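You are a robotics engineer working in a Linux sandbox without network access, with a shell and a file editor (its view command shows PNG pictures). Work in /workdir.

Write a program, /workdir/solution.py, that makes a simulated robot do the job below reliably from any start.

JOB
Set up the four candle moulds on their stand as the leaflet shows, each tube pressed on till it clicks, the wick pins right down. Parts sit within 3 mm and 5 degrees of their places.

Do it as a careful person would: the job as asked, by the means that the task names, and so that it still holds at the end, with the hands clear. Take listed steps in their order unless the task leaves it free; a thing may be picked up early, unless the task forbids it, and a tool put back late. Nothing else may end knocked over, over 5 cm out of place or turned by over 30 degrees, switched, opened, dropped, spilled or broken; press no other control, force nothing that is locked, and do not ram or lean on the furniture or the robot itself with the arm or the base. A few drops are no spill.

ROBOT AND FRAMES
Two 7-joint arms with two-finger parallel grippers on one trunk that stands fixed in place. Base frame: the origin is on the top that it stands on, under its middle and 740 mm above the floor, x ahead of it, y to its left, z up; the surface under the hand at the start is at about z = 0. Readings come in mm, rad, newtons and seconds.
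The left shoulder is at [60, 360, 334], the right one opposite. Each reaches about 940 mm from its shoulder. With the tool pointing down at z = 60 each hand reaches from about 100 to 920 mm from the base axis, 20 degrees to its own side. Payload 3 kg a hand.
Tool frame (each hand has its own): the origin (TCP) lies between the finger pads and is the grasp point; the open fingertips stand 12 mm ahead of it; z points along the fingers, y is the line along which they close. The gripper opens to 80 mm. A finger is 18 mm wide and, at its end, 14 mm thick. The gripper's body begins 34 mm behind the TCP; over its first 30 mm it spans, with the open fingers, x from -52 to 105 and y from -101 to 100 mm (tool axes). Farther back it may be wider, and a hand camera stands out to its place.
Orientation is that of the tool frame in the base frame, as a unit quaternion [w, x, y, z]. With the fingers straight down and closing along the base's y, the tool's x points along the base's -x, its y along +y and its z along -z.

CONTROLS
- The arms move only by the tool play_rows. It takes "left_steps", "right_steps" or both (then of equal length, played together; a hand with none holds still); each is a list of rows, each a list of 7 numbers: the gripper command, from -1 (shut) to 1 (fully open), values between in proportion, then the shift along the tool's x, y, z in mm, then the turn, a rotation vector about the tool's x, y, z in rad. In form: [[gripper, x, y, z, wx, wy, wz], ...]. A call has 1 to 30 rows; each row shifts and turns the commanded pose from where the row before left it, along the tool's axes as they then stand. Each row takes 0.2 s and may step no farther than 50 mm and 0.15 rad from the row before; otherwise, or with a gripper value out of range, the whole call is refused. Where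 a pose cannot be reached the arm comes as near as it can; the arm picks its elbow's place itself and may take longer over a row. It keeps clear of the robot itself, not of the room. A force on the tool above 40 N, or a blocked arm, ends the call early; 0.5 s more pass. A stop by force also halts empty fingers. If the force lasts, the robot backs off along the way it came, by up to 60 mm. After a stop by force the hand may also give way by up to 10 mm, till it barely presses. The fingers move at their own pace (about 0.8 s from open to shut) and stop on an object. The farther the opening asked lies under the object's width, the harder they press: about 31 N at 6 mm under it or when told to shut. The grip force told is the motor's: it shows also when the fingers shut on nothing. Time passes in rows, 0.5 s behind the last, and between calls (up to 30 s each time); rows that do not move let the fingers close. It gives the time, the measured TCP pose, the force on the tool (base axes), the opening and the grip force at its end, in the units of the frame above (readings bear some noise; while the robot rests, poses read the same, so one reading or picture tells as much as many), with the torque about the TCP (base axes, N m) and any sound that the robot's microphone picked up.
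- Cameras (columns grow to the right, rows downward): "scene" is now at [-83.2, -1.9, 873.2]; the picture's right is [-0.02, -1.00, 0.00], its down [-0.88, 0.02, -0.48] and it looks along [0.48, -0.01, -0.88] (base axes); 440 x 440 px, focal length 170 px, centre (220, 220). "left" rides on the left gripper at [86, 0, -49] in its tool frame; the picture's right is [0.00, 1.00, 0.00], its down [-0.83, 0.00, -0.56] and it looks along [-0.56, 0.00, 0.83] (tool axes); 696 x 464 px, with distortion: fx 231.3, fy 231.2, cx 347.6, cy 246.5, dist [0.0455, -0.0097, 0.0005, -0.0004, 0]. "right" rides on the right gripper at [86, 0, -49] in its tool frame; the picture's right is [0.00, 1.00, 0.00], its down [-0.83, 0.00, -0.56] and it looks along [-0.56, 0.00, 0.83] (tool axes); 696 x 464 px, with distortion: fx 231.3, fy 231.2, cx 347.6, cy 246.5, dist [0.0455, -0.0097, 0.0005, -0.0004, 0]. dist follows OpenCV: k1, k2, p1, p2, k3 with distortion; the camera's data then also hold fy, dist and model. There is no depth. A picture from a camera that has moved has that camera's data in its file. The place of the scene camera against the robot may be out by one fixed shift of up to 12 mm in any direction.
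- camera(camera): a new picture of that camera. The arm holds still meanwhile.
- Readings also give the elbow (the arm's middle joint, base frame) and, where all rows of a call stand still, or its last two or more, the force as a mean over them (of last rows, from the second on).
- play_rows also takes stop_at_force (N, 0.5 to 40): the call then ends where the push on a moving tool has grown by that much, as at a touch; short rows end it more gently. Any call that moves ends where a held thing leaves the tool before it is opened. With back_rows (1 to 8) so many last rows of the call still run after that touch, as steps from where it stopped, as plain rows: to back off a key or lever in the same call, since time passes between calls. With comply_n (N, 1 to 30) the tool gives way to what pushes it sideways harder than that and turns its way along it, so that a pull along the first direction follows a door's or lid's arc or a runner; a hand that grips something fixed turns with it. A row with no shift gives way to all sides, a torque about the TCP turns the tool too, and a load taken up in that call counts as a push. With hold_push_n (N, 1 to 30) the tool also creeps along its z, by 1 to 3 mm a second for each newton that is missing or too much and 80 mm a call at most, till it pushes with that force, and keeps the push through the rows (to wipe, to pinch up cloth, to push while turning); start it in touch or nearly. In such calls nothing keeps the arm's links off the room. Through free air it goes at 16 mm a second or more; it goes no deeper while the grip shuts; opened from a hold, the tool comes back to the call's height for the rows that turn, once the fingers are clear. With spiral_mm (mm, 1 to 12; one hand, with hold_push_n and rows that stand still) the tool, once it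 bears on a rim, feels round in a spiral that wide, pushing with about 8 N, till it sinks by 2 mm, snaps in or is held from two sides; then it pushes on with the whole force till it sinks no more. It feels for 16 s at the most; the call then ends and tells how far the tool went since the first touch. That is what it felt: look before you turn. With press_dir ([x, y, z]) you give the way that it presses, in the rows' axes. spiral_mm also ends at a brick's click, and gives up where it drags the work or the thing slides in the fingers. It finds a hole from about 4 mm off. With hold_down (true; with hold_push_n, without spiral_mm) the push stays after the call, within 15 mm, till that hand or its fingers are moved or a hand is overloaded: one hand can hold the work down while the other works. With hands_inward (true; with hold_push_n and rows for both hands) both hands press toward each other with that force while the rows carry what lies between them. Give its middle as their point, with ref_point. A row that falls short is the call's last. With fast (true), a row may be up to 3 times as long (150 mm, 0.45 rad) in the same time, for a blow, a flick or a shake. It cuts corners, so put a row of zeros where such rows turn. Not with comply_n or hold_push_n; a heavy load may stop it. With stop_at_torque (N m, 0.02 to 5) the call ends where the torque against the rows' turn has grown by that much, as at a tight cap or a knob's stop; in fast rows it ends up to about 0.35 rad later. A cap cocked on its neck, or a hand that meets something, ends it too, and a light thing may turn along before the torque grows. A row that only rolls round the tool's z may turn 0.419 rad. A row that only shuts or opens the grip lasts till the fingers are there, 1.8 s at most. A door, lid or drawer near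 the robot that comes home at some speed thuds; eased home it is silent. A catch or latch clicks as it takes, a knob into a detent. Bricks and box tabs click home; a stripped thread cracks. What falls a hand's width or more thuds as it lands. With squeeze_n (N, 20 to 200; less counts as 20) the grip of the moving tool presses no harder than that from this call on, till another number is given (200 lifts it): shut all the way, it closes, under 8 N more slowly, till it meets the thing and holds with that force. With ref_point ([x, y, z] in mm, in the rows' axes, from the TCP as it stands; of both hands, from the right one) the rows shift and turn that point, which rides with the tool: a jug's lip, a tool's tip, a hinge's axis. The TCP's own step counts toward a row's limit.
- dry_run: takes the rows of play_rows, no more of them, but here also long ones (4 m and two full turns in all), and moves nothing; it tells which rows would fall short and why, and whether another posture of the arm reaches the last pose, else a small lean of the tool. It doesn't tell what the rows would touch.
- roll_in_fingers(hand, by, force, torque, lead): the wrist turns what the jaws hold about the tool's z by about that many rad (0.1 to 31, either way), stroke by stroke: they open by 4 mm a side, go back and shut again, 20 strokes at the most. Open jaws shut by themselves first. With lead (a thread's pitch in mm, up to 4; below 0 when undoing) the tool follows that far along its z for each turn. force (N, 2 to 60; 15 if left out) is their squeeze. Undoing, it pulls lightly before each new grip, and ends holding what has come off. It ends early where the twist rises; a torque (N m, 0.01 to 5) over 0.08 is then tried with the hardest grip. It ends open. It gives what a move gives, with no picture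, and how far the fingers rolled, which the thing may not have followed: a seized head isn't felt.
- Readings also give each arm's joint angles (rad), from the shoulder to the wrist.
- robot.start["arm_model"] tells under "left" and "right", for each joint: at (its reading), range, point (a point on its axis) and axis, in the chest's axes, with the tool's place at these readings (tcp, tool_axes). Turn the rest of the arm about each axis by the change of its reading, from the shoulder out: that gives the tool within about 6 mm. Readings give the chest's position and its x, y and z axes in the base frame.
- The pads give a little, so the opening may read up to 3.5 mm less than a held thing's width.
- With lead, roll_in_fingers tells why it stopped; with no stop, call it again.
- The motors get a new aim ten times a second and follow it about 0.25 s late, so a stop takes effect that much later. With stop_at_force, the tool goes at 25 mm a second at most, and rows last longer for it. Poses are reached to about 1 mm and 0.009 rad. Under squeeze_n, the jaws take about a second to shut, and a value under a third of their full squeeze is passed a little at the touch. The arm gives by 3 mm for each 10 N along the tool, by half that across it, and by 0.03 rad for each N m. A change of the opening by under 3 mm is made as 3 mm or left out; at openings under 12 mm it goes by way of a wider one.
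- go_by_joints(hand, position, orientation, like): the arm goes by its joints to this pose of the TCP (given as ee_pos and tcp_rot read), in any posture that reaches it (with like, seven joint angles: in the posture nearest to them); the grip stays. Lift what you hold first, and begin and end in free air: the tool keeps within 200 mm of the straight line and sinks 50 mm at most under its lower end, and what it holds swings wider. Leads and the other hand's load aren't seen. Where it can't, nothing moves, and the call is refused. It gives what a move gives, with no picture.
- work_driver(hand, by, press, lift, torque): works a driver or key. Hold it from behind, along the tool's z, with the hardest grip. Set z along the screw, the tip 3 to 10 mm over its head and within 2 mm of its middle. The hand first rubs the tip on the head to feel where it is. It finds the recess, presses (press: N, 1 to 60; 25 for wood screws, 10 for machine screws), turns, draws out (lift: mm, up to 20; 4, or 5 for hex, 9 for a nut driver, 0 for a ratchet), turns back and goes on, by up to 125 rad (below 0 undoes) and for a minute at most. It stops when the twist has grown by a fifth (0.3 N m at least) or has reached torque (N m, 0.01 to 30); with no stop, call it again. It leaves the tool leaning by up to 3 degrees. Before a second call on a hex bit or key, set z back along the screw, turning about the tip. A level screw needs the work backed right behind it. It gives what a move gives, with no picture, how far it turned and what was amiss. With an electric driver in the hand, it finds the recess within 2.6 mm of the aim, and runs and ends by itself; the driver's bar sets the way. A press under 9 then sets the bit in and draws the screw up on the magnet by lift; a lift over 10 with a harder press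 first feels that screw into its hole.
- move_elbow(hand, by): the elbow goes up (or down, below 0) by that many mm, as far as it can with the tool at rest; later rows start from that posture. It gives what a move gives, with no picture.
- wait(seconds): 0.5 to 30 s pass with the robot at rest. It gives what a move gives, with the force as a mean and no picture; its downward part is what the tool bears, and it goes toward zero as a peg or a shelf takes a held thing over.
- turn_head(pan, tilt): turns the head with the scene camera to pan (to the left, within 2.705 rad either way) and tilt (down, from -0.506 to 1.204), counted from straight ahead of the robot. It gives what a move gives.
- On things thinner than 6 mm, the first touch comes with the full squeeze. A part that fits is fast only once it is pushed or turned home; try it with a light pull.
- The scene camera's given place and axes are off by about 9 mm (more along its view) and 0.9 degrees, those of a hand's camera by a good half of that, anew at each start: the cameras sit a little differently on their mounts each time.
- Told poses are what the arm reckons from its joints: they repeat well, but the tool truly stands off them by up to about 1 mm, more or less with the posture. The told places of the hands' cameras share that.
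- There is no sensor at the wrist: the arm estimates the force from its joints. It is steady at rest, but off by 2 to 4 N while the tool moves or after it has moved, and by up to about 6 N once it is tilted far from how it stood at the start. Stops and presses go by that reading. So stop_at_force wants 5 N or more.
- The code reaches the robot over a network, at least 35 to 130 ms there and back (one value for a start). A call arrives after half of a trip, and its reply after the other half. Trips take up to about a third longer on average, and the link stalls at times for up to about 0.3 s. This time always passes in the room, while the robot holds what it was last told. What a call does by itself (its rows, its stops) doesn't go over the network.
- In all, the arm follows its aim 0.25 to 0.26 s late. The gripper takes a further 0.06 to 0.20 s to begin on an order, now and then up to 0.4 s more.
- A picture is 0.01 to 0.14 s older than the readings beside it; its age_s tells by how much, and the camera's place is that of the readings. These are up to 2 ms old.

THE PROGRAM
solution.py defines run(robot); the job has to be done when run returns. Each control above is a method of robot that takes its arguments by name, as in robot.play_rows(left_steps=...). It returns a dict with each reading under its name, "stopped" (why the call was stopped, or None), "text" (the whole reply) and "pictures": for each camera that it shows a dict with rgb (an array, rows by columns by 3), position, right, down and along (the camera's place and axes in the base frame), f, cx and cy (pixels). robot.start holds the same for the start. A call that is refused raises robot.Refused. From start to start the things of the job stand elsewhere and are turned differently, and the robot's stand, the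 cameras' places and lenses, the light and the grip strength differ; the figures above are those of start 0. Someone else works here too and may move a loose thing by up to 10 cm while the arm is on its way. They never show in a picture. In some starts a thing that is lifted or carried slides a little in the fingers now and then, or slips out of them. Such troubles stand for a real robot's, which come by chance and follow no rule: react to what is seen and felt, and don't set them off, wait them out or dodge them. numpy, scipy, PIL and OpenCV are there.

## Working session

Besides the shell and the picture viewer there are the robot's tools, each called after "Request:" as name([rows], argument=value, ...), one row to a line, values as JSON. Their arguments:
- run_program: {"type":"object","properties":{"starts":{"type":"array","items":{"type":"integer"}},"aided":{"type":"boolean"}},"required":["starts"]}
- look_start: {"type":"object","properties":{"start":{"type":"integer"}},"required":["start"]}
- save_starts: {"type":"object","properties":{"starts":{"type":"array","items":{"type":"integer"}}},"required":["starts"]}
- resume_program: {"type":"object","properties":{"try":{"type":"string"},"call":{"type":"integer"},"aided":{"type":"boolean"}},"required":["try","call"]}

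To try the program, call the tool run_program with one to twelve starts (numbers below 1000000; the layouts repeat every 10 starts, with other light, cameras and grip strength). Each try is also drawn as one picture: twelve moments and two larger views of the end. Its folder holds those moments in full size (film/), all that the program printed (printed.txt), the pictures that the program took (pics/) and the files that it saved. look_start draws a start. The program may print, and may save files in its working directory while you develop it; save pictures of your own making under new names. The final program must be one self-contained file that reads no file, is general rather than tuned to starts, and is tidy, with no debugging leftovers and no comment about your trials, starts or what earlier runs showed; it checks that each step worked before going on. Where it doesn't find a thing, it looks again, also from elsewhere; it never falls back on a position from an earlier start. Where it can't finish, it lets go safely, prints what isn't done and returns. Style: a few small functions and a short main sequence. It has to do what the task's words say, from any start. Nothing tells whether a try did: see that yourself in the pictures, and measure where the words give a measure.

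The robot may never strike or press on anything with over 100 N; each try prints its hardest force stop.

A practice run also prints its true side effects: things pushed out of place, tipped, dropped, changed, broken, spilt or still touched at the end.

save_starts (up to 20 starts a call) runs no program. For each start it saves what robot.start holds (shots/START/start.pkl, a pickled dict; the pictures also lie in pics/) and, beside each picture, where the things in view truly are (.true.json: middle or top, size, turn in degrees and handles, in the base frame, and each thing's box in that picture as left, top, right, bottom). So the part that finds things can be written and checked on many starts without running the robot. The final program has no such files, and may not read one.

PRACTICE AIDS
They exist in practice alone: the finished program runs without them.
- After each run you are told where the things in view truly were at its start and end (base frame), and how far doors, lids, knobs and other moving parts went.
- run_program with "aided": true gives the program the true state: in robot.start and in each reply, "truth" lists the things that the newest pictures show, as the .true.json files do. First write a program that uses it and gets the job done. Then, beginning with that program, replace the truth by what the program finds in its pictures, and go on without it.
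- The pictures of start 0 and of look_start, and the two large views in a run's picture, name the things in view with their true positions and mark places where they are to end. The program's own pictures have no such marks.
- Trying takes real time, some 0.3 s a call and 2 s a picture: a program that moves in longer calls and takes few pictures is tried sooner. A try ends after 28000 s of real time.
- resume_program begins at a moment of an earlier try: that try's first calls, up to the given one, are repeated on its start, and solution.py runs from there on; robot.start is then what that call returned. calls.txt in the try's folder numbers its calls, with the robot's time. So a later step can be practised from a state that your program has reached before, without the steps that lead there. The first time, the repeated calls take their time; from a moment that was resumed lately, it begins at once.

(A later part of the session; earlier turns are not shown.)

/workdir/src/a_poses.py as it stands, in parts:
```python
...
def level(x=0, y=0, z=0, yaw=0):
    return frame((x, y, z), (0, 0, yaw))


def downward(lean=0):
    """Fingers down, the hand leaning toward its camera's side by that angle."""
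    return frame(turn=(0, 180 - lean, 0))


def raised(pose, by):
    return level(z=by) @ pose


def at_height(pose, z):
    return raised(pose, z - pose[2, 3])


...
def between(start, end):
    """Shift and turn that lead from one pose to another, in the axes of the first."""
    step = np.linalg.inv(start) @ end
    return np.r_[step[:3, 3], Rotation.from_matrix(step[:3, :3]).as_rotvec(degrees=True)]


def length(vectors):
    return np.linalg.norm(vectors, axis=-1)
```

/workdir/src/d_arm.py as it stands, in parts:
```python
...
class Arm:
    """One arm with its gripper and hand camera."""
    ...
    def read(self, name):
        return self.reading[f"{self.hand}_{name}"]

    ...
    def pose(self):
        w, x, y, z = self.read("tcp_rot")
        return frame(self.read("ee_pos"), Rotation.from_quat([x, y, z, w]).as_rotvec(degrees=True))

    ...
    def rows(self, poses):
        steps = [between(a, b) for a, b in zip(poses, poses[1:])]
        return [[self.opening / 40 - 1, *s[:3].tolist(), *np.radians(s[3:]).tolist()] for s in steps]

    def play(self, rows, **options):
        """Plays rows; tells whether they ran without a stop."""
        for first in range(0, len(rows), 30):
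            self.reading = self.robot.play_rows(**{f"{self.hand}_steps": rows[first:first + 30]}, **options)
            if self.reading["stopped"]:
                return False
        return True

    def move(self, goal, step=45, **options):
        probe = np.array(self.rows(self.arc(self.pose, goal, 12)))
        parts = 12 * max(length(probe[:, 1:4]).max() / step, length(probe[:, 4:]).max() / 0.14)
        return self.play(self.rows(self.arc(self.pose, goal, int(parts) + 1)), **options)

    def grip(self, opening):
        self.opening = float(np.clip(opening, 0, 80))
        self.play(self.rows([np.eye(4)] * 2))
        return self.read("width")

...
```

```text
left 310 40 220 -135 True [ 0.5 -0.2  0.2 -0.2 -0.2 -0. ] 117 [55.0, 354.1, 661.0]
left 300 20 200 -90 True [-0.4  1.   0.3 -0.1 -0.1  0. ] 122 [66.2, 330.1, 659.0]
left 290 0 220 -20 True [ 0.5  0.2 -0.5 -0.1  0.2  0. ] 138 [52.1, 328.2, 659.0]
right 400 330 340 0 True [-0.2 -0.1  0.1  0.  -0.2  0.2] 118 [-68.0, -388.8, 632.8]
right 380 30 340 60 True [ 0.6 -0.  -0.4  0.1 -0.1  0. ] 18 [19.1, -323.0, 656.0]
right 250 40 340 0 True [-0.6 -0.9 -0.1 -0.5 -0.2 -0.3] 111 [-57.9, -398.0, 636.0]
right 330 200 340 -90 True [ 0.   0.8 -0.1 -0.2  0.2  0.2] 98 [-52.0, -480.0, 615.9]
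right 360 40 340 -180 True [ 0.6 -0.1 -0.9 -0.3 -0.1 -0. ] 144 [74.9, -405.9, 657.1]
right 310 40 220 -135 True [-0.4 -0.3  1.   0.2 -0.2  0.4] 117 [76.1, -367.9, 660.0]
right 300 20 200 -90 True [-0.1 -0.1 -0.4  0.2  0.  -0. ] 122 [80.0, -341.0, 658.9]
right 290 0 220 -20 True [ 0.3 -0.4  0.2 -0.2  0.1  0.1] 138 [71.2, -341.3, 660.2]
54.0

start 7: the program ran to its end; ended at 55 s after 40 calls; force stops 0; side effects: none; picture: runs/007_start7/film.png
truly, at the start (base frame, mm): candle mould stand middle [331.0, 21.0, 70.0], turned -94.0 degrees; round foot middle [373.0, 267.0, 13.0], turned -81.0 degrees; square foot middle [299.0, 264.0, 13.0], turned -57.0 degrees; hexagonal foot middle [370.0, 354.0, 13.0], turned -75.0 degrees; oval foot middle [252.0, 395.0, 13.0], turned -96.0 degrees; wick bar middle [213.0, 127.0, 7.0], turned -88.0 degrees; wick pin middle [455.0, 319.0, 77.0], turned -91.0 degrees; wick pin middle [455.0, 279.0, 77.0], turned -91.0 degrees; wick pin middle [454.0, 239.0, 77.0], turned -91.0 degrees; wick pin middle [453.0, 199.0, 77.0], turned -91.0 degrees; round tube middle [226.0, -329.0, 40.0], turned -97.0 degrees; square tube middle [349.0, -300.0, 40.0], turned -96.0 degrees; hexagonal tube middle [202.0, -243.0, 40.0], turned -116.0 degrees; oval tube middle [329.0, -208.0, 40.0], turned -96.0 degrees; leaflet middle [563.0, -93.0, 133.0], turned -106.0 degrees; pin block middle [453.0, 258.0, 25.0], turned -91.0 degrees
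truly, at the end (base frame, mm): candle mould stand middle [331.0, 21.0, 70.0], turned -94.0 degrees; round foot middle [373.0, 267.0, 13.0], turned -81.0 degrees; square foot middle [299.0, 264.0, 13.0], turned -57.0 degrees; hexagonal foot middle [370.0, 354.0, 13.0], turned -75.0 degrees; oval foot middle [252.0, 395.0, 13.0], turned -96.0 degrees; wick bar middle [213.0, 127.0, 7.0], turned -88.0 degrees; wick pin middle [455.0, 319.0, 77.0], turned -91.0 degrees; wick pin middle [455.0, 279.0, 77.0], turned -91.0 degrees; wick pin middle [454.0, 239.0, 77.0], turned -91.0 degrees; wick pin middle [453.0, 199.0, 77.0], turned -91.0 degrees; round tube middle [226.0, -329.0, 40.0], turned -97.0 degrees; square tube middle [349.0, -300.0, 40.0], turned -96.0 degrees; hexagonal tube middle [202.0, -243.0, 40.0], turned -116.0 degrees; oval tube middle [329.0, -208.0, 40.0], turned -96.0 degrees; square candle middle [660.0, -510.0, 41.0], turned -70.0 degrees; pin block middle [453.0, 258.0, 25.0], turned -91.0 degrees
left 400 330 340 0 True [ 0.  -0.1  0.1 -0.2 -0.  -0.2] 118 [-70.8, 340.0, 631.8]
left 380 30 340 60 True [ 1.5  1.9 -0.8 -0.1  0.2  0.3] 18 [-9.8, 290.9, 644.9]
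left 250 40 340 0 True [-0.3  1.1 -0.1  0.2 -0.3  0.1] 111 [-95.1, 367.0, 621.0]
left 330 200 340 -90 True [-0.1  0.6  0.2  0.3  0.2  0.3] 98 [-77.0, 438.9, 619.9]
left 360 40 340 -180 True [ 0.5  0.2 -0.4  0.3  0.  -0.2] 144 [53.1, 386.9, 659.1]
left 310 40 220 -135 True [-0.4  0.2  1.1 -0.1 -0.3 -0.5] 117 [59.0, 355.8, 660.9]
left 300 20 200 -90 True [-0.3  0.8 -0.8 -0.2  0.   0.3] 122 [68.0, 332.1, 659.0]
left 290 0 220 -20 True [ 0.6 -0.1  1.   0.1 -0.2  0.1] 138 [54.9, 329.9, 659.0]
right 400 330 340 0 True [ 0.2  0.3  0.4  0.3  0.  -0. ] 118 [-67.0, -392.1, 632.9]
right 380 30 340 60 True [-0.1  0.8 -0.6 -0.   0.4  0.3] 18 [24.2, -327.9, 656.9]
right 250 40 340 0 True [-0.3 -0.5 -0.5 -0.1 -0.2  0. ] 111 [-55.1, -398.9, 637.0]
right 330 200 340 -90 True [ 0.6 -0.7 -0.6 -0.2  0.  -0.4] 98 [-49.1, -486.0, 615.0]
right 360 40 340 -180 True [ 0.2 -0.5  0.7 -0.5  0.  -0.2] 144 [76.0, -406.1, 657.0]
right 310 40 220 -135 True [ 0.1 -0.8  0.2  0.  -0.3  0.6] 117 [79.0, -371.0, 660.1]
right 300 20 200 -90 True [-0.8 -0.3 -0.9  0.2  0.  -0. ] 122 [82.0, -342.0, 659.0]
right 290 0 220 -20 True [ 1.5 -0.8  1.   0.2  0.2 -0. ] 138 [70.0, -340.0, 660.1]
54.9

start 8: the program ran to its end; ended at 56 s after 40 calls; force stops 0; side effects: none; picture: runs/007_start8/film.png
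truly, at the start (base frame, mm): candle mould stand middle [294.0, 51.0, 70.0], turned -92.0 degrees; round foot middle [363.0, 297.0, 13.0], turned -97.0 degrees; square foot middle [283.0, 329.0, 13.0], turned -59.0 degrees; hexagonal foot middle [371.0, 418.0, 13.0], turned -85.0 degrees; oval foot middle [197.0, 369.0, 13.0], turned -102.0 degrees; wick bar middle [170.0, 40.0, 7.0], turned -77.0 degrees; wick pin middle [447.0, 410.0, 77.0], turned -55.0 degrees; wick pin middle [470.0, 378.0, 77.0], turned -55.0 degrees; wick pin middle [493.0, 345.0, 77.0], turned -55.0 degrees; wick pin middle [516.0, 312.0, 77.0], turned -55.0 degrees; round tube middle [236.0, -306.0, 40.0], turned -123.0 degrees; square tube middle [348.0, -299.0, 40.0], turned -69.0 degrees; hexagonal tube middle [196.0, -189.0, 40.0], turned -74.0 degrees; oval tube middle [305.0, -175.0, 40.0], turned -87.0 degrees; leaflet middle [573.0, -22.0, 133.0], turned -108.0 degrees; pin block middle [481.0, 360.0, 25.0], turned -55.0 degrees
truly, at the end (base frame, mm): candle mould stand middle [294.0, 51.0, 70.0], turned -92.0 degrees; round foot middle [363.0, 297.0, 13.0], turned -97.0 degrees; square foot middle [283.0, 329.0, 13.0], turned -59.0 degrees; hexagonal foot middle [371.0, 418.0, 13.0], turned -85.0 degrees; oval foot middle [197.0, 369.0, 13.0], turned -102.0 degrees; wick bar middle [170.0, 40.0, 7.0], turned -77.0 degrees; wick pin middle [493.0, 345.0, 77.0], turned -55.0 degrees; wick pin middle [516.0, 312.0, 77.0], turned -55.0 degrees; round tube middle [236.0, -306.0, 40.0], turned -123.0 degrees; square tube middle [348.0, -299.0, 40.0], turned -69.0 degrees; hexagonal tube middle [196.0, -189.0, 40.0], turned -74.0 degrees; oval tube middle [305.0, -175.0, 40.0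], turned -87.0 degrees; pin block middle [481.0, 360.0, 25.0], turned -55.0 degrees; square candle middle [660.0, -460.0, 41.0], turned -70.0 degrees
left 400 330 340 0 True [-0.4 -0.1  0.6 -0.5  0.1 -0.3] 118 [-70.0, 342.0, 632.8]
left 380 30 340 60 True [ 0.4  0.8 -0.8  0.2  0.1 -0. ] 18 [-8.9, 293.0, 645.8]
left 250 40 340 0 True [-0.6  0.8 -0.4  0.2 -0.3  0.3] 111 [-92.9, 367.9, 623.0]
left 330 200 340 -90 True [ 0.6 -0.6  0.3  0.6  0.2 -0.2] 98 [-75.0, 445.0, 618.8]
left 360 40 340 -180 True [-0.4  0.3 -0.8  0.2  0.   0.1] 144 [54.9, 389.9, 658.9]
left 310 40 220 -135 True [ 0.4  1.2  0.2 -0.2 -0.1 -0.4] 117 [61.2, 356.8, 661.0]
left 300 20 200 -90 True [-0.2 -0.2 -0.4 -0.2 -0.1 -0.1] 122 [69.1, 333.9, 659.1]
left 290 0 220 -20 True [ 0.1 -0.4  0.2  0.   0.1  0.1] 138 [57.1, 330.1, 659.0]
right 400 330 340 0 True [-0.8  1.1  0.4  0.3  0.1 -0. ] 118 [-64.1, -404.0, 633.1]
right 380 30 340 60 True [-0.6  0.5 -1.  -0.   0.   0.5] 18 [26.0, -330.9, 657.2]
right 250 40 340 0 True [-0.2 -1.5 -0.4 -0.3 -0.2 -0.3] 111 [-48.0, -406.0, 639.1]
right 330 200 340 -90 True [-0.2  0.2  0.1 -0.4  0.2 -0.2] 98 [-42.0, -493.2, 613.9]
right 360 40 340 -180 True [-0.1 -0.1 -0.4 -0.1  0.  -0.2] 144 [80.1, -412.1, 656.0]
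right 310 40 220 -135 True [ 0.3 -1.4  0.2  0.5 -0.1  0.5] 117 [81.9, -373.8, 660.0]
right 300 20 200 -90 True [-0.4  0.4  0.2 -0.  -0.2 -0.1] 122 [84.3, -344.0, 658.8]
right 290 0 220 -20 True [ 0.7 -0.4  0.6  0.4  0.2  0.1] 138 [73.1, -340.0, 660.0]
56.1

start 9: the program ran to its end; ended at 53 s after 40 calls; force stops 0; side effects: none; picture: runs/007_start9/film.png
truly, at the start (base frame, mm): candle mould stand middle [324.0, 18.0, 70.0], turned -80.0 degrees; round foot middle [467.0, 173.0, 13.0], turned -76.0 degrees; square foot middle [175.0, 228.0, 13.0], turned -66.0 degrees; hexagonal foot middle [382.0, 301.0, 13.0], turned -91.0 degrees; oval foot middle [287.0, 252.0, 13.0], turned -104.0 degrees; wick bar middle [158.0, -22.0, 7.0], turned -99.0 degrees; wick pin middle [518.0, 364.0, 77.0], turned -95.0 degrees; wick pin middle [515.0, 324.0, 77.0], turned -95.0 degrees; wick pin middle [511.0, 284.0, 77.0], turned -95.0 degrees; wick pin middle [507.0, 244.0, 77.0], turned -95.0 degrees; round tube middle [238.0, -352.0, 40.0], turned -106.0 degrees; square tube middle [350.0, -314.0, 40.0], turned -54.0 degrees; hexagonal tube middle [249.0, -223.0, 40.0], turned -64.0 degrees; oval tube middle [416.0, -216.0, 40.0], turned -79.0 degrees; leaflet middle [576.0, -138.0, 133.0], turned -95.0 degrees; pin block middle [512.0, 303.0, 25.0], turned -95.0 degrees
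truly, at the end (base frame, mm): candle mould stand middle [324.0, 18.0, 70.0], turned -80.0 degrees; round foot middle [467.0, 173.0, 13.0], turned -76.0 degrees; square foot middle [175.0, 228.0, 13.0], turned -66.0 degrees; hexagonal foot middle [382.0, 301.0, 13.0], turned -91.0 degrees; oval foot middle [287.0, 252.0, 13.0], turned -104.0 degrees; wick bar middle [158.0, -22.0, 7.0], turned -99.0 degrees; wick pin middle [518.0, 364.0, 77.0], turned -95.0 degrees; wick pin middle [515.0, 324.0, 77.0], turned -95.0 degrees; wick pin middle [511.0, 284.0, 77.0], turned -95.0 degrees; wick pin middle [507.0, 244.0, 77.0], turned -95.0 degrees; round tube middle [238.0, -352.0, 40.0], turned -106.0 degrees; square tube middle [350.0, -314.0, 40.0], turned -54.0 degrees; hexagonal tube middle [249.0, -223.0, 40.0], turned -64.0 degrees; oval tube middle [416.0, -216.0, 40.0], turned -79.0 degrees; pin block middle [512.0, 303.0, 25.0], turned -95.0 degrees; square candle middle [660.0, -510.0, 41.0], turned -70.0 degrees
left 400 330 340 0 True [ 0.1  0.4  0.3 -0.3  0.1 -0.1] 118 [-71.0, 339.8, 633.2]
left 380 30 340 60 True [ 1.4  0.9 -1.  -0.1  0.1 -0.3] 18 [-10.0, 291.1, 644.9]
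left 250 40 340 0 True [-0.3  1.6 -0.3  0.1 -0.1  0.7] 111 [-94.1, 366.9, 622.1]
left 330 200 340 -90 True [ 0.6 -0.8  0.5  0.  -0.3 -0.4] 98 [-77.9, 444.9, 618.0]
left 360 40 340 -180 True [0.4 0.9 0.9 0.5 0.  0.1] 144 [54.9, 386.9, 658.7]
left 310 40 220 -135 True [-0.1 -0.6 -0.1 -0.3  0.  -0.2] 117 [60.1, 358.0, 661.0]
left 300 20 200 -90 True [-0.8  0.5 -0.2 -0.1  0.1  0. ] 122 [69.1, 331.9, 659.0]
left 290 0 220 -20 True [ 0.6 -0.   0.3 -0.1 -0.1 -0.2] 138 [55.9, 330.1, 659.0]
right 400 330 340 0 True [-0.1  0.  -0.4  0.3  0.   0.1] 118 [-66.9, -390.0, 633.1]
right 380 30 340 60 True [ 0.6  0.9 -1.2  0.3 -0.   0.3] 18 [21.0, -324.1, 656.0]
right 250 40 340 0 True [ 0.5 -1.1 -0.1 -0.6 -0.  -0.2] 111 [-57.0, -398.9, 636.1]
right 330 200 340 -90 True [ 0.3 -0.4 -0.1 -0.3  0.  -0.3] 98 [-50.8, -480.9, 616.2]
right 360 40 340 -180 True [ 0.7  0.1  0.8 -0.1  0.3  0.3] 144 [74.9, -407.0, 657.1]
right 310 40 220 -135 True [-0.4  0.4 -0.1 -0.1  0.1  0.2] 117 [76.0, -369.0, 659.9]
right 300 20 200 -90 True [ 0.1 -0.1 -0.6 -0.1  0.2  0.3] 122 [80.1, -340.9, 658.9]
right 290 0 220 -20 True [-0.2 -0.3 -0.1 -0.1 -0.2 -0.4] 138 [70.9, -341.0, 660.1]
52.8

start 11: the program ran to its end; ended at 54 s after 40 calls; force stops 0; side effects: none; picture: runs/007_start11/film.png
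truly, at the start (base frame, mm): candle mould stand middle [301.0, 39.0, 70.0], turned -98.0 degrees; round foot middle [363.0, 272.0, 13.0], turned -105.0 degrees; square foot middle [257.0, 264.0, 13.0], turned -95.0 degrees; hexagonal foot middle [352.0, 385.0, 13.0], turned -109.0 degrees; oval foot middle [255.0, 397.0, 13.0], turned -107.0 degrees; wick bar middle [179.0, 91.0, 7.0], turned -86.0 degrees; wick pin middle [471.0, 410.0, 77.0], turned -87.0 degrees; wick pin middle [473.0, 370.0, 77.0], turned -88.0 degrees; wick pin middle [475.0, 330.0, 77.0], turned -87.0 degrees; wick pin middle [477.0, 290.0, 77.0], turned -87.0 degrees; round tube middle [146.0, -242.0, 40.0], turned -71.0 degrees; square tube middle [452.0, -275.0, 40.0], turned -98.0 degrees; hexagonal tube middle [276.0, -227.0, 40.0], turned -103.0 degrees; oval tube middle [365.0, -220.0, 40.0], turned -113.0 degrees; leaflet middle [588.0, 21.0, 133.0], turned -76.0 degrees; pin block middle [473.0, 349.0, 25.0], turned -87.0 degrees
truly, at the end (base frame, mm): candle mould stand middle [301.0, 39.0, 70.0], turned -98.0 degrees; round foot middle [363.0, 272.0, 13.0], turned -105.0 degrees; square foot middle [257.0, 264.0, 13.0], turned -95.0 degrees; hexagonal foot middle [352.0, 385.0, 13.0], turned -109.0 degrees; wick bar middle [179.0, 91.0, 7.0], turned -86.0 degrees; wick pin middle [475.0, 330.0, 77.0], turned -87.0 degrees; wick pin middle [477.0, 290.0, 77.0], turned -87.0 degrees; round tube middle [146.0, -242.0, 40.0], turned -71.0 degrees; square tube middle [452.0, -275.0, 40.0], turned -98.0 degrees; hexagonal tube middle [276.0, -227.0, 40.0], turned -103.0 degrees; oval tube middle [365.0, -220.0, 40.0], turned -113.0 degrees; pin block middle [473.0, 349.0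, 25.0], turned -87.0 degrees; square candle middle [660.0, -510.0, 41.0], turned -70.0 degrees; hexagonal candle middle [660.0, -430.0, 41.0], turned -90.0 degrees
left 400 330 340 0 True [ 0.3  0.1 -0.2 -0.   0.1 -0.1] 118 [-71.9, 318.9, 629.9]
left 380 30 340 60 True [-0.   0.4  0.1  0.3 -0.2 -0.1] 18 [-28.1, 267.2, 634.0]
left 250 40 340 0 True [ 0.3  0.  -0.5  0.2  0.3  0.3] 111 [-108.9, 351.0, 613.9]
left 330 200 340 -90 True [ 0.8 -0.5 -1.2 -0.  -0.3  0. ] 98 [-87.9, 426.1, 616.8]
left 360 40 340 -180 True [0.3 0.6 0.7 0.5 0.1 0.1] 144 [45.9, 380.0, 660.1]
left 310 40 220 -135 True [ 1.   0.   0.3 -0.1 -0.1 -0.4] 117 [53.9, 352.1, 660.1]
left 300 20 200 -90 True [-1.1  0.   0.5 -0.   0.  -0.2] 122 [65.1, 329.2, 658.9]
left 290 0 220 -20 True [ 0.5  0.9 -0.4 -0.2 -0.2  0.1] 138 [49.0, 327.1, 659.1]
right 400 330 340 0 True [ 0.5  0.4 -0.1  0.   0.1  0.2] 118 [-66.0, -399.1, 632.9]
right 380 30 340 60 True [ 1.3 -1.2 -1.   0.3 -0.  -0.1] 18 [25.0, -330.9, 656.9]
right 250 40 340 0 True [-0.3 -1.2  0.1 -0.1 -0.  -0.5] 111 [-50.9, -401.9, 638.0]
right 330 200 340 -90 True [-0.2  1.3  0.4 -0.2 -0.3 -0. ] 98 [-45.9, -492.0, 613.0]
right 360 40 340 -180 True [ 1.8  0.2  0.6 -0.5  0.2  0.3] 144 [80.9, -409.9, 656.1]
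right 310 40 220 -135 True [-0.6  0.2  0.2  0.1  0.1  0.2] 117 [80.1, -373.1, 659.9]
right 300 20 200 -90 True [ 0.7 -0.3 -0.2 -0.3  0.  -0.2] 122 [83.1, -343.0, 659.0]
right 290 0 220 -20 True [ 0.3  0.1  0.  -0.1 -0.2  0.2] 138 [75.0, -342.9, 660.1]
54.3

start 16: the program ran to its end; ended at 55 s after 40 calls; force stops 0; side effects: none; picture: runs/007_start16/film.png
truly, at the start (base frame, mm): candle mould stand middle [257.0, 0.0, 70.0], turned -99.0 degrees; round foot middle [301.0, 253.0, 13.0], turned -77.0 degrees; square foot middle [223.0, 276.0, 13.0], turned -112.0 degrees; hexagonal foot middle [318.0, 345.0, 13.0], turned -85.0 degrees; oval foot middle [145.0, 243.0, 13.0], turned -59.0 degrees; wick bar middle [133.0, -51.0, 7.0], turned -94.0 degrees; wick pin middle [405.0, 385.0, 77.0], turned -65.0 degrees; wick pin middle [422.0, 349.0, 77.0], turned -65.0 degrees; wick pin middle [439.0, 313.0, 77.0], turned -65.0 degrees; wick pin middle [456.0, 277.0, 77.0], turned -65.0 degrees; round tube middle [186.0, -297.0, 40.0], turned -102.0 degrees; square tube middle [419.0, -338.0, 40.0], turned -119.0 degrees; hexagonal tube middle [233.0, -252.0, 40.0], turned -81.0 degrees; oval tube middle [406.0, -217.0, 40.0], turned -109.0 degrees; leaflet middle [575.0, -122.0, 133.0], turned -90.0 degrees; pin block middle [430.0, 330.0, 25.0], turned -65.0 degrees
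truly, at the end (base frame, mm): candle mould stand middle [257.0, 0.0, 70.0], turned -99.0 degrees; round foot middle [301.0, 253.0, 13.0], turned -77.0 degrees; square foot middle [223.0, 276.0, 13.0], turned -112.0 degrees; hexagonal foot middle [318.0, 345.0, 13.0], turned -85.0 degrees; oval foot middle [145.0, 243.0, 13.0], turned -59.0 degrees; wick bar middle [133.0, -51.0, 7.0], turned -94.0 degrees; wick pin middle [405.0, 385.0, 77.0], turned -65.0 degrees; wick pin middle [439.0, 313.0, 77.0], turned -65.0 degrees; wick pin middle [456.0, 277.0, 77.0], turned -65.0 degrees; round tube middle [186.0, -297.0, 40.0], turned -102.0 degrees; square tube middle [419.0, -338.0, 40.0], turned -119.0 degrees; hexagonal tube middle [233.0, -252.0, 40.0], turned -81.0 degrees; oval tube middle [406.0, -217.0, 40.0], turned -109.0 degrees; pin block middle [430.0, 330.0, 25.0], turned -65.0 degrees; square candle middle [610.0, -510.0, 41.0], turned -70.0 degrees; hexagonal candle middle [610.0, -430.0, 41.0], turned -90.0 degrees
left 400 330 340 0 True [ 0.5  0.3  0.4 -0.2 -0.  -0.1] 118 [-71.9, 336.0, 632.0]
left 380 30 340 60 True [-0.1  0.2 -1.1 -0.2 -0.1 -0.3] 18 [-11.1, 287.0, 644.0]
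left 250 40 340 0 True [-0.1  0.8  0.   0.3 -0.2  0.5] 111 [-97.2, 365.0, 619.9]
left 330 200 340 -90 True [ 0.1 -0.8  1.1  0.5 -0.   0. ] 98 [-78.9, 437.9, 618.9]
left 360 40 340 -180 True [ 1.1 -0.2 -0.3  0.3  0.1 -0.1] 144 [52.0, 386.0, 659.0]
left 310 40 220 -135 True [-0.8  0.1  0.  -0.3 -0.2 -0.1] 117 [58.0, 356.0, 661.1]
left 300 20 200 -90 True [-0.4  0.6 -0.4 -0.2 -0.1 -0.2] 122 [67.0, 331.9, 659.0]
left 290 0 220 -20 True [ 0.3  0.2  0.3 -0.  -0.   0. ] 138 [54.0, 329.0, 659.0]
right 400 330 340 0 True [ 0.7  0.   0.2  0.1  0.1 -0.2] 118 [-66.9, -397.0, 633.1]
right 380 30 340 60 True [ 0.3 -0.4  0.1 -0.  -0.3  0.1] 18 [23.9, -328.9, 656.9]
right 250 40 340 0 True [-0.4 -0.9 -0.1 -0.3 -0.2 -0.1] 111 [-53.0, -401.0, 638.0]
right 330 200 340 -90 True [-0.1 -0.1  0.2 -0.4  0.1 -0.2] 98 [-46.0, -488.0, 615.1]
right 360 40 340 -180 True [ 0.8  0.   0.4 -0.3  0.1  0.1] 144 [77.0, -408.2, 657.0]
right 310 40 220 -135 True [-0.1  0.4 -0.6  0.3 -0.2  0.3] 117 [79.1, -374.0, 659.9]
right 300 20 200 -90 True [-0.3 -0.7  0.  -0.   0.  -0. ] 122 [82.9, -342.1, 658.9]
right 290 0 220 -20 True [ 0.2 -0.   0.6  0.3 -0.2  0.1] 138 [70.9, -340.1, 660.2]
54.5
```

```bash
cd /workdir; cat > dev/t_phys.py <<'E'
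import pickle
def snap(robot, arm, tag, n=[0]):
    r = robot.camera(camera=arm.hand)
    d = dict(r['pictures'][arm.hand]); d['truth'] = r.get('truth'); d['cam'] = arm.hand; d['tool'] = arm.pose; d['width'] = arm.read('width')
    pickle.dump(d, open(f'p{n[0]:02d}_{arm.hand}_{tag}.pkl', 'wb')); n[0] += 1
    return r
LOG = open('log.txt', 'w')
def log(*a): print(*a, file=LOG, flush=True)
def tr(r, name): return [(t['centre'], t['yaw'], t['tilt'], t['foot_top_z']) for t in r['truth'] if t['name'] == name]
def extra(arm): return [l for l in arm.reading['text'].split('\n') if not any(l.startswith(k) for k in ('left', 'right', 'chest', 'head', 'time', 'stops so'))], [k for k in arm.reading if not any(k.startswith(q) for q in ('left', 'right', 'chest', 'head', 'time', 'stop', 'text', 'pict', 'truth'))]
def fine(arm, goal):
    for _ in range(5):
        arm.move(goal); e = between(goal, arm.pose)
        if length(e[:3]) < 0.6 and length(e[3:]) < 0.35: break
def err(arm, goal): return (arm.pose[:3, 3] - goal[:3, 3]).round(1), between(goal, arm.pose)[3:].round(1), arm.read('force')
def over(arm, goal, z=230):
    arm.move(at_height(arm.pose, z)); arm.move(at_height(goal, z))
def take(robot, arm, tool, width, name, up=40):
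    arm.grip(width + 14); over(arm, tool); fine(arm, raised(tool, up)); r = snap(robot, arm, 'pre'); log(name, tr(r, name))
    arm.move(tool, stop_at_force=10); fine(arm, tool); log('grip', arm.grip(0)); snap(robot, arm, 'shut')
    ok = arm.move(at_height(tool, 230)); log('lift', ok, arm.read('width'), extra(arm))
    if arm.read('width') < 3: log(tr(snap(robot, arm, 'lost'), name))
def trial(robot, arm, goal, mouth, off, name, force=8, deep=2):
    g = level(*off[:2]) @ goal; g[:3, :3] = level(yaw=off[2])[:3, :3] @ g[:3, :3]
    fine(arm, raised(g, mouth + 3)); ok = arm.move(raised(g, -deep), step=3, stop_at_force=force)
    log(name, off, ok, *err(arm, goal), extra(arm)[0][:0])
def run(robot):
    L, R = Arm(robot, 'left'), Arm(robot, 'right')
    for arm in (L, R):
        arm.move(at_height(arm.pose, 400)); arm.move(arm.rest)
    S = level(321.4, 33.7, 0, -87.46)
    G = level(z=19) @ downward()
    take(robot, R, level(296.8, 290.4, 0, 6.1) @ G, 44, 'square foot')
    goal = S @ level(-36, 0, 10, 180) @ G
    over(R, goal); snap(robot, R, 'high'); fine(R, raised(goal, 14)); log(tr(snap(robot, R, 'over'), 'square foot'))
    for off in ((0, 0, 0), (1, 0, 0), (-1, 0, 0), (0, 1, 0), (0, -1, 0), (2, 0, 0), (-2, 0, 0), (0, 2, 0), (0, -2, 0), (0, 0, 3), (3, 0, 0), (0, 3, 0)):
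        trial(robot, R, goal, 5.6, off, 'foot'); R.move(raised(R.pose, 12))
    r = snap(robot, R, 'over'); log(tr(r, 'square foot'), tr(r, 'candle mould stand'))
    trial(robot, R, goal, 5.6, (2.5, 2.5, 0), 'foot')
    R.play(R.rows([np.eye(4)] * 3), hold_push_n=10, spiral_mm=5); log('spiral', *err(R, goal), extra(R))
    r = snap(robot, R, 'in'); log(tr(r, 'square foot'), tr(r, 'candle mould stand'))
    R.grip(56); R.move(raised(R.pose, 45)); r = snap(robot, R, 'done'); log(tr(r, 'square foot'), tr(r, 'candle mould stand'))
    G = level(z=70) @ downward()
    take(robot, R, level(364.4, -337.4, 0, 69) @ G, 42, 'square tube')
    goal = S @ level(-36, 0, 25.3, 180) @ G
    over(R, goal); snap(robot, R, 'high'); fine(R, raised(goal, 22)); log(tr(snap(robot, R, 'over'), 'square tube'))
    for off in ((0, 0, 0), (1, 0, 0), (-1, 0, 0), (0, 1, 0), (0, -1, 0), (2, 0, 0), (-2, 0, 0), (0, 2, 0), (0, -2, 0), (0, 0, 3), (3, 0, 0), (0, 3, 0)):
        trial(robot, R, goal, 10.7, off, 'tube', force=5, deep=-4); R.move(raised(R.pose, 15))
    r = snap(robot, R, 'over'); log(tr(r, 'square tube'), tr(r, 'square foot'), tr(r, 'candle mould stand'))
    trial(robot, R, goal, 10.7, (0, 0, 0), 'tube', force=5)
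    for i in range(14):
        R.play([[-1, 0, 0, 1, 0, 0, 0]]); log('press', *err(R, goal), extra(R))
        if R.read('force')[2] > 33 or R.reading['stopped']: break
    R.move(raised(R.pose, 9)); R.grip(54); R.move(raised(R.pose, 45)); r = snap(robot, R, 'done'); log(tr(r, 'square tube'), tr(r, 'square foot'), tr(r, 'candle mould stand'))
    G = level(z=14.5) @ downward()
    take(robot, R, level(202.9, 129, 0, 85.6) @ G, 26, 'wick bar')
    goal = S @ level(0, 0, 122, 180) @ G
    over(R, level(-70) @ goal); snap(robot, R, 'high'); fine(R, level(-60, 0, 35) @ goal); snap(robot, R, 'side'); fine(R, raised(goal, 30)); log(tr(snap(robot, R, 'over'), 'wick bar'))
    for off in ((0, 0, 0), (1.5, 0, 0), (-1.5, 0, 0), (0, 1.5, 0), (0, -1.5, 0), (3, 0, 0), (-3, 0, 0), (0, 3, 0), (0, -3, 0), (0, 0, 1), (0, 0, -1)):
        trial(robot, R, goal, 18, off, 'bar', force=6); r = snap(robot, R, 'in'); log('   ', tr(r, 'wick bar')); R.move(raised(R.pose, 24))
    trial(robot, R, goal, 18, (0, 0, 0), 'bar', force=6)
    R.grip(40); R.move(raised(R.pose, 45)); r = snap(robot, R, 'done'); log(tr(r, 'wick bar'), tr(r, 'candle mould stand'))
    R.move(at_height(R.pose, 400)); R.move(R.rest)
    G = level(z=137) @ downward()
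    for _ in range(2):
        L.grip(34); tool = level(531.4, 313, 0, -122) @ level(-20, 0, 6) @ G
        over(L, tool, 300); fine(L, raised(tool, 35)); log(tr(snap(robot, L, 'pre'), 'wick pin')); fine(L, tool); log('grip', L.grip(0))
        log(L.move(raised(tool, 70), step=15), extra(L), L.read('width'))
        if L.read('width') > 3: break
    goal = S @ level(-36, 0, 13) @ G
    over(L, goal, 320); snap(robot, L, 'high'); fine(L, raised(goal, 135)); log(tr(snap(robot, L, 'over'), 'wick pin'))
    fine(L, level(30, 0, 135) @ goal); snap(robot, L, 'side')
    for off in ((0, 0, 0), (2, 0, 0), (-2, 0, 0), (0, 2, 0), (0, -2, 0), (3.5, 0, 0), (0, 3.5, 0)):
        trial(robot, L, goal, 125, off, 'pin', force=5, deep=-100); r = snap(robot, L, 'in'); log('   ', tr(r, 'wick pin')); L.move(raised(goal, 135))
    trial(robot, L, goal, 125, (0, 0, 0), 'pin', force=6, deep=3); r = snap(robot, L, 'in'); log('   ', tr(r, 'wick pin'))
    L.grip(34); L.move(raised(L.pose, 40)); r = snap(robot, L, 'done'); log(tr(r, 'wick pin'), tr(r, 'wick bar'))
    L.grip(0); L.move(raised(goal, 8), step=3, stop_at_force=8); log('top', *err(L, goal), extra(L))
    L.move(raised(L.pose, 40)); r = snap(robot, L, 'done'); log(tr(r, 'wick pin'), tr(r, 'wick bar'))
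E
cat src/a_poses.py src/d_arm.py dev/t_phys.py > solution.py
```

```text
(no output)
```

Request:
run_program(starts=[0], aided=true)

```text
start 0: the program ran to its end; ended at 402 s after 412 calls; force stops 9, the hardest at 46 N; side effects: none; picture: runs/008_start0/film.png
truly, at the start (base frame, mm): candle mould stand middle [322.0, 34.0, 70.0], turned -88.0 degrees; round foot middle [466.0, 178.0, 13.0], turned -63.0 degrees; square foot middle [297.0, 291.0, 13.0], turned -84.0 degrees; hexagonal foot middle [345.0, 366.0, 13.0], turned -77.0 degrees; oval foot middle [412.0, 369.0, 13.0], turned -86.0 degrees; wick bar middle [203.0, 129.0, 7.0], turned -95.0 degrees; wick pin middle [564.0, 365.0, 77.0], turned -122.0 degrees; wick pin middle [543.0, 331.0, 77.0], turned -122.0 degrees; wick pin middle [522.0, 296.0, 77.0], turned -122.0 degrees; wick pin middle [501.0, 262.0, 77.0], turned -122.0 degrees; round tube middle [192.0, -282.0, 40.0], turned -105.0 degrees; square tube middle [365.0, -338.0, 40.0], turned -111.0 degrees; hexagonal tube middle [227.0, -177.0, 40.0], turned -87.0 degrees; oval tube middle [246.0, -287.0, 40.0], turned -84.0 degrees; leaflet middle [552.0, -106.0, 133.0], turned -89.0 degrees; pin block middle [531.0, 313.0, 25.0], turned -122.0 degrees
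truly, at the end (base frame, mm): candle mould stand middle [324.0, 12.0, 70.0], turned -88.0 degrees; round foot middle [466.0, 178.0, 13.0], turned -63.0 degrees; square foot middle [322.0, 80.0, 29.0], turned 1.0 degrees; hexagonal foot middle [345.0, 366.0, 13.0], turned -77.0 degrees; wick bar middle [323.0, 22.0, 86.0], turned -85.0 degrees; wick pin middle [314.0, 112.0, 136.0], turned -100.0 degrees; round tube middle [192.0, -282.0, 40.0], turned -105.0 degrees; square tube middle [323.0, 6.0, 39.0], turned 93.0 degrees; hexagonal tube middle [227.0, -177.0, 40.0], turned -87.0 degrees; oval tube middle [246.0, -287.0, 40.0], turned -84.0 degrees; leaflet middle [552.0, -106.0, 133.0], turned -89.0 degrees; pin block middle [531.0, 313.0, 25.0], turned -121.0 degrees; square candle middle [660.0, -510.0, 41.0], turned -70.0 degrees; hexagonal candle middle [660.0, -430.0, 41.0], turned -90.0 degrees
```

```bash
cd /workdir; cat runs/008_start0/log.txt
```

```text
square foot [([297.0, 291.0, 13.0], -84.0, 0, [0.0, 26.0])]
grip 43.4
lift False 43.4 (['stopped in row 2 (right hand): the force on the tool passed its limit at 40 N (the readings are from after the stop); the commanded pose is now the measured one'], [])
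[([319.0, 69.0, 38.0], 2.0, 0, [25.0, 51.0])]
foot (0, 0, 0) False [-0.2  0.3  5.5] [0.3 0.  0.1] [0.3, 0.6, 2.4] []
foot (1, 0, 0) False [1.1 0.5 5.5] [-0.2 -0.   0.1] [1.6, 0.2, 1.0] []
foot (-1, 0, 0) False [-0.2  0.2  5.5] [-0.2 -0.   0.1] [0.4, 0.9, 0.7] []
foot (0, 1, 0) False [-0.2  1.9  5.4] [ 0.2 -0.2  0.1] [-0.8, -0.8, 1.9] []
foot (0, -1, 0) False [-0.  -0.8  5.7] [-0.1 -0.2  0.3] [0.3, -0.2, 1.0] []
foot (2, 0, 0) False [2.  0.2 5.5] [-0.1  0.2  0.1] [1.1, 0.3, 1.5] []
foot (-2, 0, 0) False [-2.5  0.8  5.4] [0.1 0.1 0.1] [-1.1, 0.0, -0.2] []
foot (0, 2, 0) False [0.4 2.7 5.2] [ 0.1  0.1 -0.5] [0.1, -3.2, 2.2] []
foot (0, -2, 0) False [ 1.3 -1.5  5.2] [ 0.  -0.3  0.1] [-0.9, -1.2, 2.3] []
foot (0, 0, 3) False [ 0.5 -0.2  5.4] [-0.1  0.1 -3.1] [0.6, -0.9, 0.9] []
foot (3, 0, 0) False [ 3.3 -0.1  5.4] [-0.1  0.1  0.1] [0.0, -0.1, 1.3] []
foot (0, 3, 0) False [1.  3.  5.3] [-0.2  0.3 -0.2] [-0.1, -0.7, 1.4] []
[([321.0, 72.0, 41.0], 3.0, 1, [28.0, 55.0])] [([324.0, 16.0, 70.0], -88.0, 0, [0.0, 140.0])]
foot (2.5, 2.5, 0) False [2.6 2.9 5.4] [ 0.2  0.2 -0.2] [-0.5, 0.7, 1.4] []
spiral [2.4 9.6 5.3] [ 0.  -0.2 -0.5] [-2.9, 1.0, 8.9] (['the right tool went since the first touch: [-0.4, 6.5, 0.0]'], ['the right tool went since the first touch'])
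[([322.0, 78.0, 29.0], 3.0, 0, [16.0, 42.0])] [([324.0, 16.0, 70.0], -88.0, 0, [0.0, 140.0])]
[([322.0, 78.0, 29.0], 3.0, 0, [16.0, 42.0])] [([324.0, 16.0, 70.0], -88.0, 0, [0.0, 140.0])]
square tube [([365.0, -338.0, 40.0], -111.0, 0, [0.0, 80.0])]
grip 41.9
lift True 41.9 ([], [])
[([320.0, 70.0, 87.0], -88.0, 0, [47.0, 127.0])]
tube (0, 0, 0) False [ 0.5  0.7 16.3] [ 0.  -0.2 -0.1] [0.1, -2.0, 7.1] []
tube (1, 0, 0) False [ 1.7  0.4 15.7] [0.2 0.  0.1] [-1.4, 0.3, 1.9] []
tube (-1, 0, 0) False [-1.4 -0.6 15.8] [-0.1 -0.2  0.3] [-0.3, -0.3, 1.5] []
tube (0, 1, 0) False [-0.5  0.6 15.5] [-0.4  0.2 -0.1] [-0.6, -0.3, 4.0] []
tube (0, -1, 0) False [-0.4 -2.1 15.2] [0.1 0.6 0.3] [-1.4, -1.1, 4.3] []
tube (2, 0, 0) False [ 0.9 -0.8 14.8] [ 0.1  0.2 -0.2] [-0.2, -0.9, 1.8] []
tube (-2, 0, 0) False [-2.3  0.1 14.9] [ 0.1 -0.1  0.3] [-0.6, -0.1, 2.8] []
tube (0, 2, 0) False [ 0.1  1.2 14.7] [-0.   0.3 -0.1] [-1.7, -0.1, 2.0] []
tube (0, -2, 0) False [-0.5 -1.6 14.6] [ 0.  -0.2 -0.1] [-1.2, -1.9, 3.1] []
tube (0, 0, 3) False [ 0.6 -0.7 15.1] [-0.4  0.6 -3.1] [-1.6, -2.7, 4.8] []
tube (3, 0, 0) False [ 3.2 -0.6 14.6] [-0.1  0.4 -0.1] [-1.4, 0.2, 4.2] []
tube (0, 3, 0) False [ 0.1  2.7 14.6] [-0.1  0.2 -0.1] [0.3, 0.1, 1.5] []
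[([320.0, 72.0, 97.0], -87.0, 1, [56.0, 137.0])] [([322.0, 85.0, 29.0], 1.0, 0, [16.0, 42.0])] [([324.0, 16.0, 70.0], -88.0, 0, [0.0, 140.0])]
tube (0, 0, 0) False [ 0.4 -0.6 14.4] [ 0.  -0.3 -0.2] [-0.7, 2.0, 0.8] []
press [-0.3 -0.6 14.6] [-0.4  0.1 -0.1] [-1.2, -1.3, 3.4] ([], [])
press [-0.2 -0.6 14.5] [-0.4  0.1 -0.1] [-1.6, -2.2, 6.1] ([], [])
press [-0.2 -0.5 14.5] [-0.4  0.1 -0.1] [-2.4, -3.1, 8.6] ([], [])
press [-0.2 -0.5 14.5] [-0.4  0.1 -0.1] [-2.4, -2.8, 8.4] ([], [])
press [-0.  -0.2 14.5] [-0.3 -0.  -0.1] [-2.5, -3.5, 11.1] ([], [])
press [ 0.1 -0.4 14.4] [-0.3 -0.2 -0.2] [-2.9, -2.8, 13.6] ([], [])
press [ 0.2 -0.4 14.4] [-0.3 -0.2 -0.2] [-3.6, -3.3, 16.4] ([], [])
press [-0.  -0.3 14.3] [-0.2 -0.3 -0.2] [-2.5, -3.7, 18.8] ([], [])
press [ 0.2 -0.3 14.3] [-0.3 -0.3 -0.2] [-4.5, -4.4, 21.8] ([], [])
press [ 0.2 -0.2 14.3] [-0.2 -0.3 -0.2] [-3.0, -4.9, 24.3] ([], [])
press [ 0.2 -0.1 14.3] [-0.2 -0.3 -0.2] [-3.3, -5.8, 26.8] ([], [])
press [ 0.4  0.1 14.2] [-0.2 -0.3 -0.2] [-4.0, -6.7, 29.4] ([], [])
press [ 0.5  0.2 14.2] [-0.2 -0.3 -0.2] [-4.3, -7.5, 32.1] ([], [])
press [ 0.6  0.4 14.1] [-0.2 -0.3 -0.2] [-4.9, -8.2, 34.8] ([], [])
[([324.0, 9.0, 37.0], 94.0, 90, [16.0, 58.0])] [([322.0, 83.0, 29.0], 1.0, 0, [16.0, 42.0])] [([324.0, 16.0, 70.0], -88.0, 0, [0.0, 140.0])]
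wick bar [([203.0, 129.0, 7.0], -95.0, 0, [0.0, 14.0])]
grip 25.7
lift True 25.7 ([], [])
[([322.0, 33.0, 158.0], -88.0, 0, [151.0, 166.0])]
bar (0, 0, 0) False [0.  0.2 9.9] [-0.3 -0.3 -0.1] [-0.9, 0.6, 1.8] []
    [([321.0, 34.0, 139.0], -87.0, 3, [121.0, 156.0])]
bar (1.5, 0, 0) False [1.8 0.4 9.9] [ 0.2 -0.3 -0.1] [0.2, -0.7, 2.9] []
    [([323.0, 34.0, 139.0], -87.0, 3, [121.0, 156.0])]
bar (-1.5, 0, 0) False [-1.8  0.7  9.8] [ 0.2 -0.2 -0.2] [-0.1, 1.1, 3.0] []
    [([320.0, 34.0, 138.0], -87.0, 3, [121.0, 156.0])]
bar (0, 1.5, 0) False [0.3 2.  8.5] [ 0.  -0.3  0.3] [0.5, 1.6, 0.7] []
    [([322.0, 36.0, 137.0], -88.0, 5, [116.0, 158.0])]
bar (0, -1.5, 0) False [ 0.1 -0.5 13.6] [-0.   0.2  0.1] [0.3, 0.4, 0.4] []
    [([322.0, 33.0, 143.0], -87.0, 2, [129.0, 156.0])]
bar (3, 0, 0) False [2.9 0.6 9.9] [ 0.  -0.2  0. ] [1.7, -0.5, 1.4] []
    [([325.0, 35.0, 139.0], -87.0, 3, [121.0, 156.0])]
bar (-3, 0, 0) False [-3.2  1.   9.3] [ 0.1 -0.2 -0.1] [-1.2, 0.5, 1.4] []
    [([318.0, 35.0, 138.0], -87.0, 4, [120.0, 156.0])]
bar (0, 3, 0) True [-0.4  2.9 -1.4] [ 0.  -0.2 -0.4] [-0.1, -0.1, 3.0] []
    [([321.0, 37.0, 127.0], -87.0, 8, [96.0, 159.0])]
bar (0, -3, 0) False [ 0.1 -2.   8.3] [-0.1  0.2  0. ] [-1.4, 0.7, 0.8] []
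    [([321.0, 32.0, 137.0], -87.0, 4, [118.0, 157.0])]
bar (0, 0, 1) True [ 0.4  0.6 -1.4] [ 0.4 -0.2 -1. ] [-1.5, -1.0, 2.6] []
    [([322.0, 35.0, 128.0], -86.0, 8, [96.0, 159.0])]
bar (0, 0, -1) True [ 0.  -0.3 -2. ] [-0.1 -0.4  0.9] [0.8, -0.4, 1.7] []
    [([321.0, 35.0, 127.0], -88.0, 8, [95.0, 159.0])]
bar (0, 0, 0) True [-0.5  0.1 -1.1] [ 0.2  0.1 -0.4] [0.4, 0.8, 2.5] []
[([323.0, 22.0, 86.0], -85.0, 22, [12.0, 160.0])] [([324.0, 12.0, 70.0], -88.0, 0, [0.0, 140.0])]
[([564.0, 365.0, 77.0], -122.0, 1, [6.0, 147.0]), ([543.0, 331.0, 77.0], -122.0, 1, [6.0, 147.0]), ([522.0, 296.0, 77.0], -122.0, 1, [6.0, 147.0]), ([501.0, 262.0, 77.0], -122.0, 1, [6.0, 147.0])]
grip 14.9
True ([], []) 14.9
[([564.0, 365.0, 77.0], -121.0, 1, [6.0, 147.0]), ([319.0, 72.0, 218.0], -86.0, 1, [147.0, 288.0]), ([522.0, 297.0, 77.0], -121.0, 1, [6.0, 147.0]), ([501.0, 263.0, 77.0], -121.0, 1, [6.0, 147.0])]
pin (0, 0, 0) False [  0.3   0.5 101.4] [ 0.2 -0.1  0.1] [1.8, 1.0, 1.3] []
    [([564.0, 365.0, 77.0], -121.0, 1, [6.0, 147.0]), ([320.0, 72.0, 185.0], -87.0, 1, [114.0, 255.0]), ([522.0, 297.0, 77.0], -121.0, 1, [6.0, 147.0]), ([501.0, 263.0, 77.0], -121.0, 1, [6.0, 147.0])]
pin (2, 0, 0) True [ 2.500e+00 -1.000e-01  1.009e+02] [ 0.1 -0.1  0.3] [-2.4, 1.5, 2.9] []
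    [([564.0, 365.0, 77.0], -121.0, 1, [6.0, 147.0]), ([322.0, 71.0, 184.0], -87.0, 1, [113.0, 255.0]), ([522.0, 297.0, 77.0], -121.0, 1, [6.0, 147.0]), ([501.0, 263.0, 77.0], -121.0, 1, [6.0, 147.0])]
pin (-2, 0, 0) False [ -1.8  -0.5 101.4] [ 0.3  0.2 -0.1] [-0.6, 1.3, 2.8] []
    [([564.0, 365.0, 77.0], -121.0, 1, [6.0, 147.0]), ([318.0, 71.0, 184.0], -62.0, 0, [114.0, 255.0]), ([522.0, 297.0, 77.0], -121.0, 1, [6.0, 147.0]), ([501.0, 263.0, 77.0], -121.0, 1, [6.0, 147.0])]
pin (0, 2, 0) False [  0.3   1.5 102.2] [ 0.2  0.1 -0.1] [0.8, 0.6, 1.7] []
    [([564.0, 365.0, 77.0], -121.0, 1, [6.0, 147.0]), ([320.0, 73.0, 185.0], -62.0, 0, [115.0, 256.0]), ([522.0, 297.0, 77.0], -121.0, 1, [6.0, 147.0]), ([501.0, 263.0, 77.0], -121.0, 1, [6.0, 147.0])]
pin (0, -2, 0) False [ -0.7  -2.  100.3] [-0.1 -0.2 -0.1] [-2.1, 1.5, -0.6] []
    [([564.0, 365.0, 77.0], -121.0, 1, [6.0, 147.0]), ([319.0, 69.0, 183.0], -62.0, 1, [113.0, 254.0]), ([522.0, 297.0, 77.0], -121.0, 1, [6.0, 147.0]), ([501.0, 263.0, 77.0], -121.0, 1, [6.0, 147.0])]
pin (3.5, 0, 0) True [  3.6  -0.4 101.3] [-0.1  0.1 -0.1] [-1.1, 0.6, 1.5] []
    [([564.0, 365.0, 77.0], -121.0, 1, [6.0, 147.0]), ([323.0, 71.0, 184.0], -62.0, 0, [114.0, 255.0]), ([522.0, 297.0, 77.0], -121.0, 1, [6.0, 147.0]), ([501.0, 263.0, 77.0], -121.0, 1, [6.0, 147.0])]
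pin (0, 3.5, 0) False [  0.5   3.3 103.3] [-0.   0.3  0.4] [-0.5, 0.7, 2.1] []
    [([564.0, 365.0, 77.0], -121.0, 1, [6.0, 147.0]), ([320.0, 75.0, 186.0], -63.0, 0, [116.0, 257.0]), ([522.0, 297.0, 77.0], -121.0, 1, [6.0, 147.0]), ([501.0, 263.0, 77.0], -121.0, 1, [6.0, 147.0])]
pin (0, 0, 0) False [7.000e-01 1.000e-01 1.018e+02] [-0.   0.3 -0.1] [1.7, 1.2, 0.1] []
    [([564.0, 365.0, 77.0], -121.0, 1, [6.0, 147.0]), ([320.0, 72.0, 185.0], -62.0, 0, [114.0, 255.0]), ([522.0, 297.0, 77.0], -121.0, 1, [6.0, 147.0]), ([501.0, 263.0, 77.0], -121.0, 1, [6.0, 147.0])]
[([564.0, 365.0, 77.0], -121.0, 1, [6.0, 147.0]), ([314.0, 112.0, 136.0], -100.0, 65, [98.0, 174.0]), ([522.0, 297.0, 77.0], -121.0, 1, [6.0, 147.0]), ([501.0, 263.0, 77.0], -121.0, 1, [6.0, 147.0])] [([323.0, 22.0, 86.0], -85.0, 22, [12.0, 160.0])]
top [0.9 0.2 6.9] [-0.4 -0.3  0. ] [0.1, 3.3, -0.6] ([], [])
[([564.0, 365.0, 77.0], -121.0, 1, [6.0, 147.0]), ([314.0, 112.0, 136.0], -100.0, 65, [98.0, 174.0]), ([522.0, 297.0, 77.0], -121.0, 1, [6.0, 147.0]), ([501.0, 263.0, 77.0], -121.0, 1, [6.0, 147.0])] [([323.0, 22.0, 86.0], -85.0, 22, [12.0, 160.0])]
```

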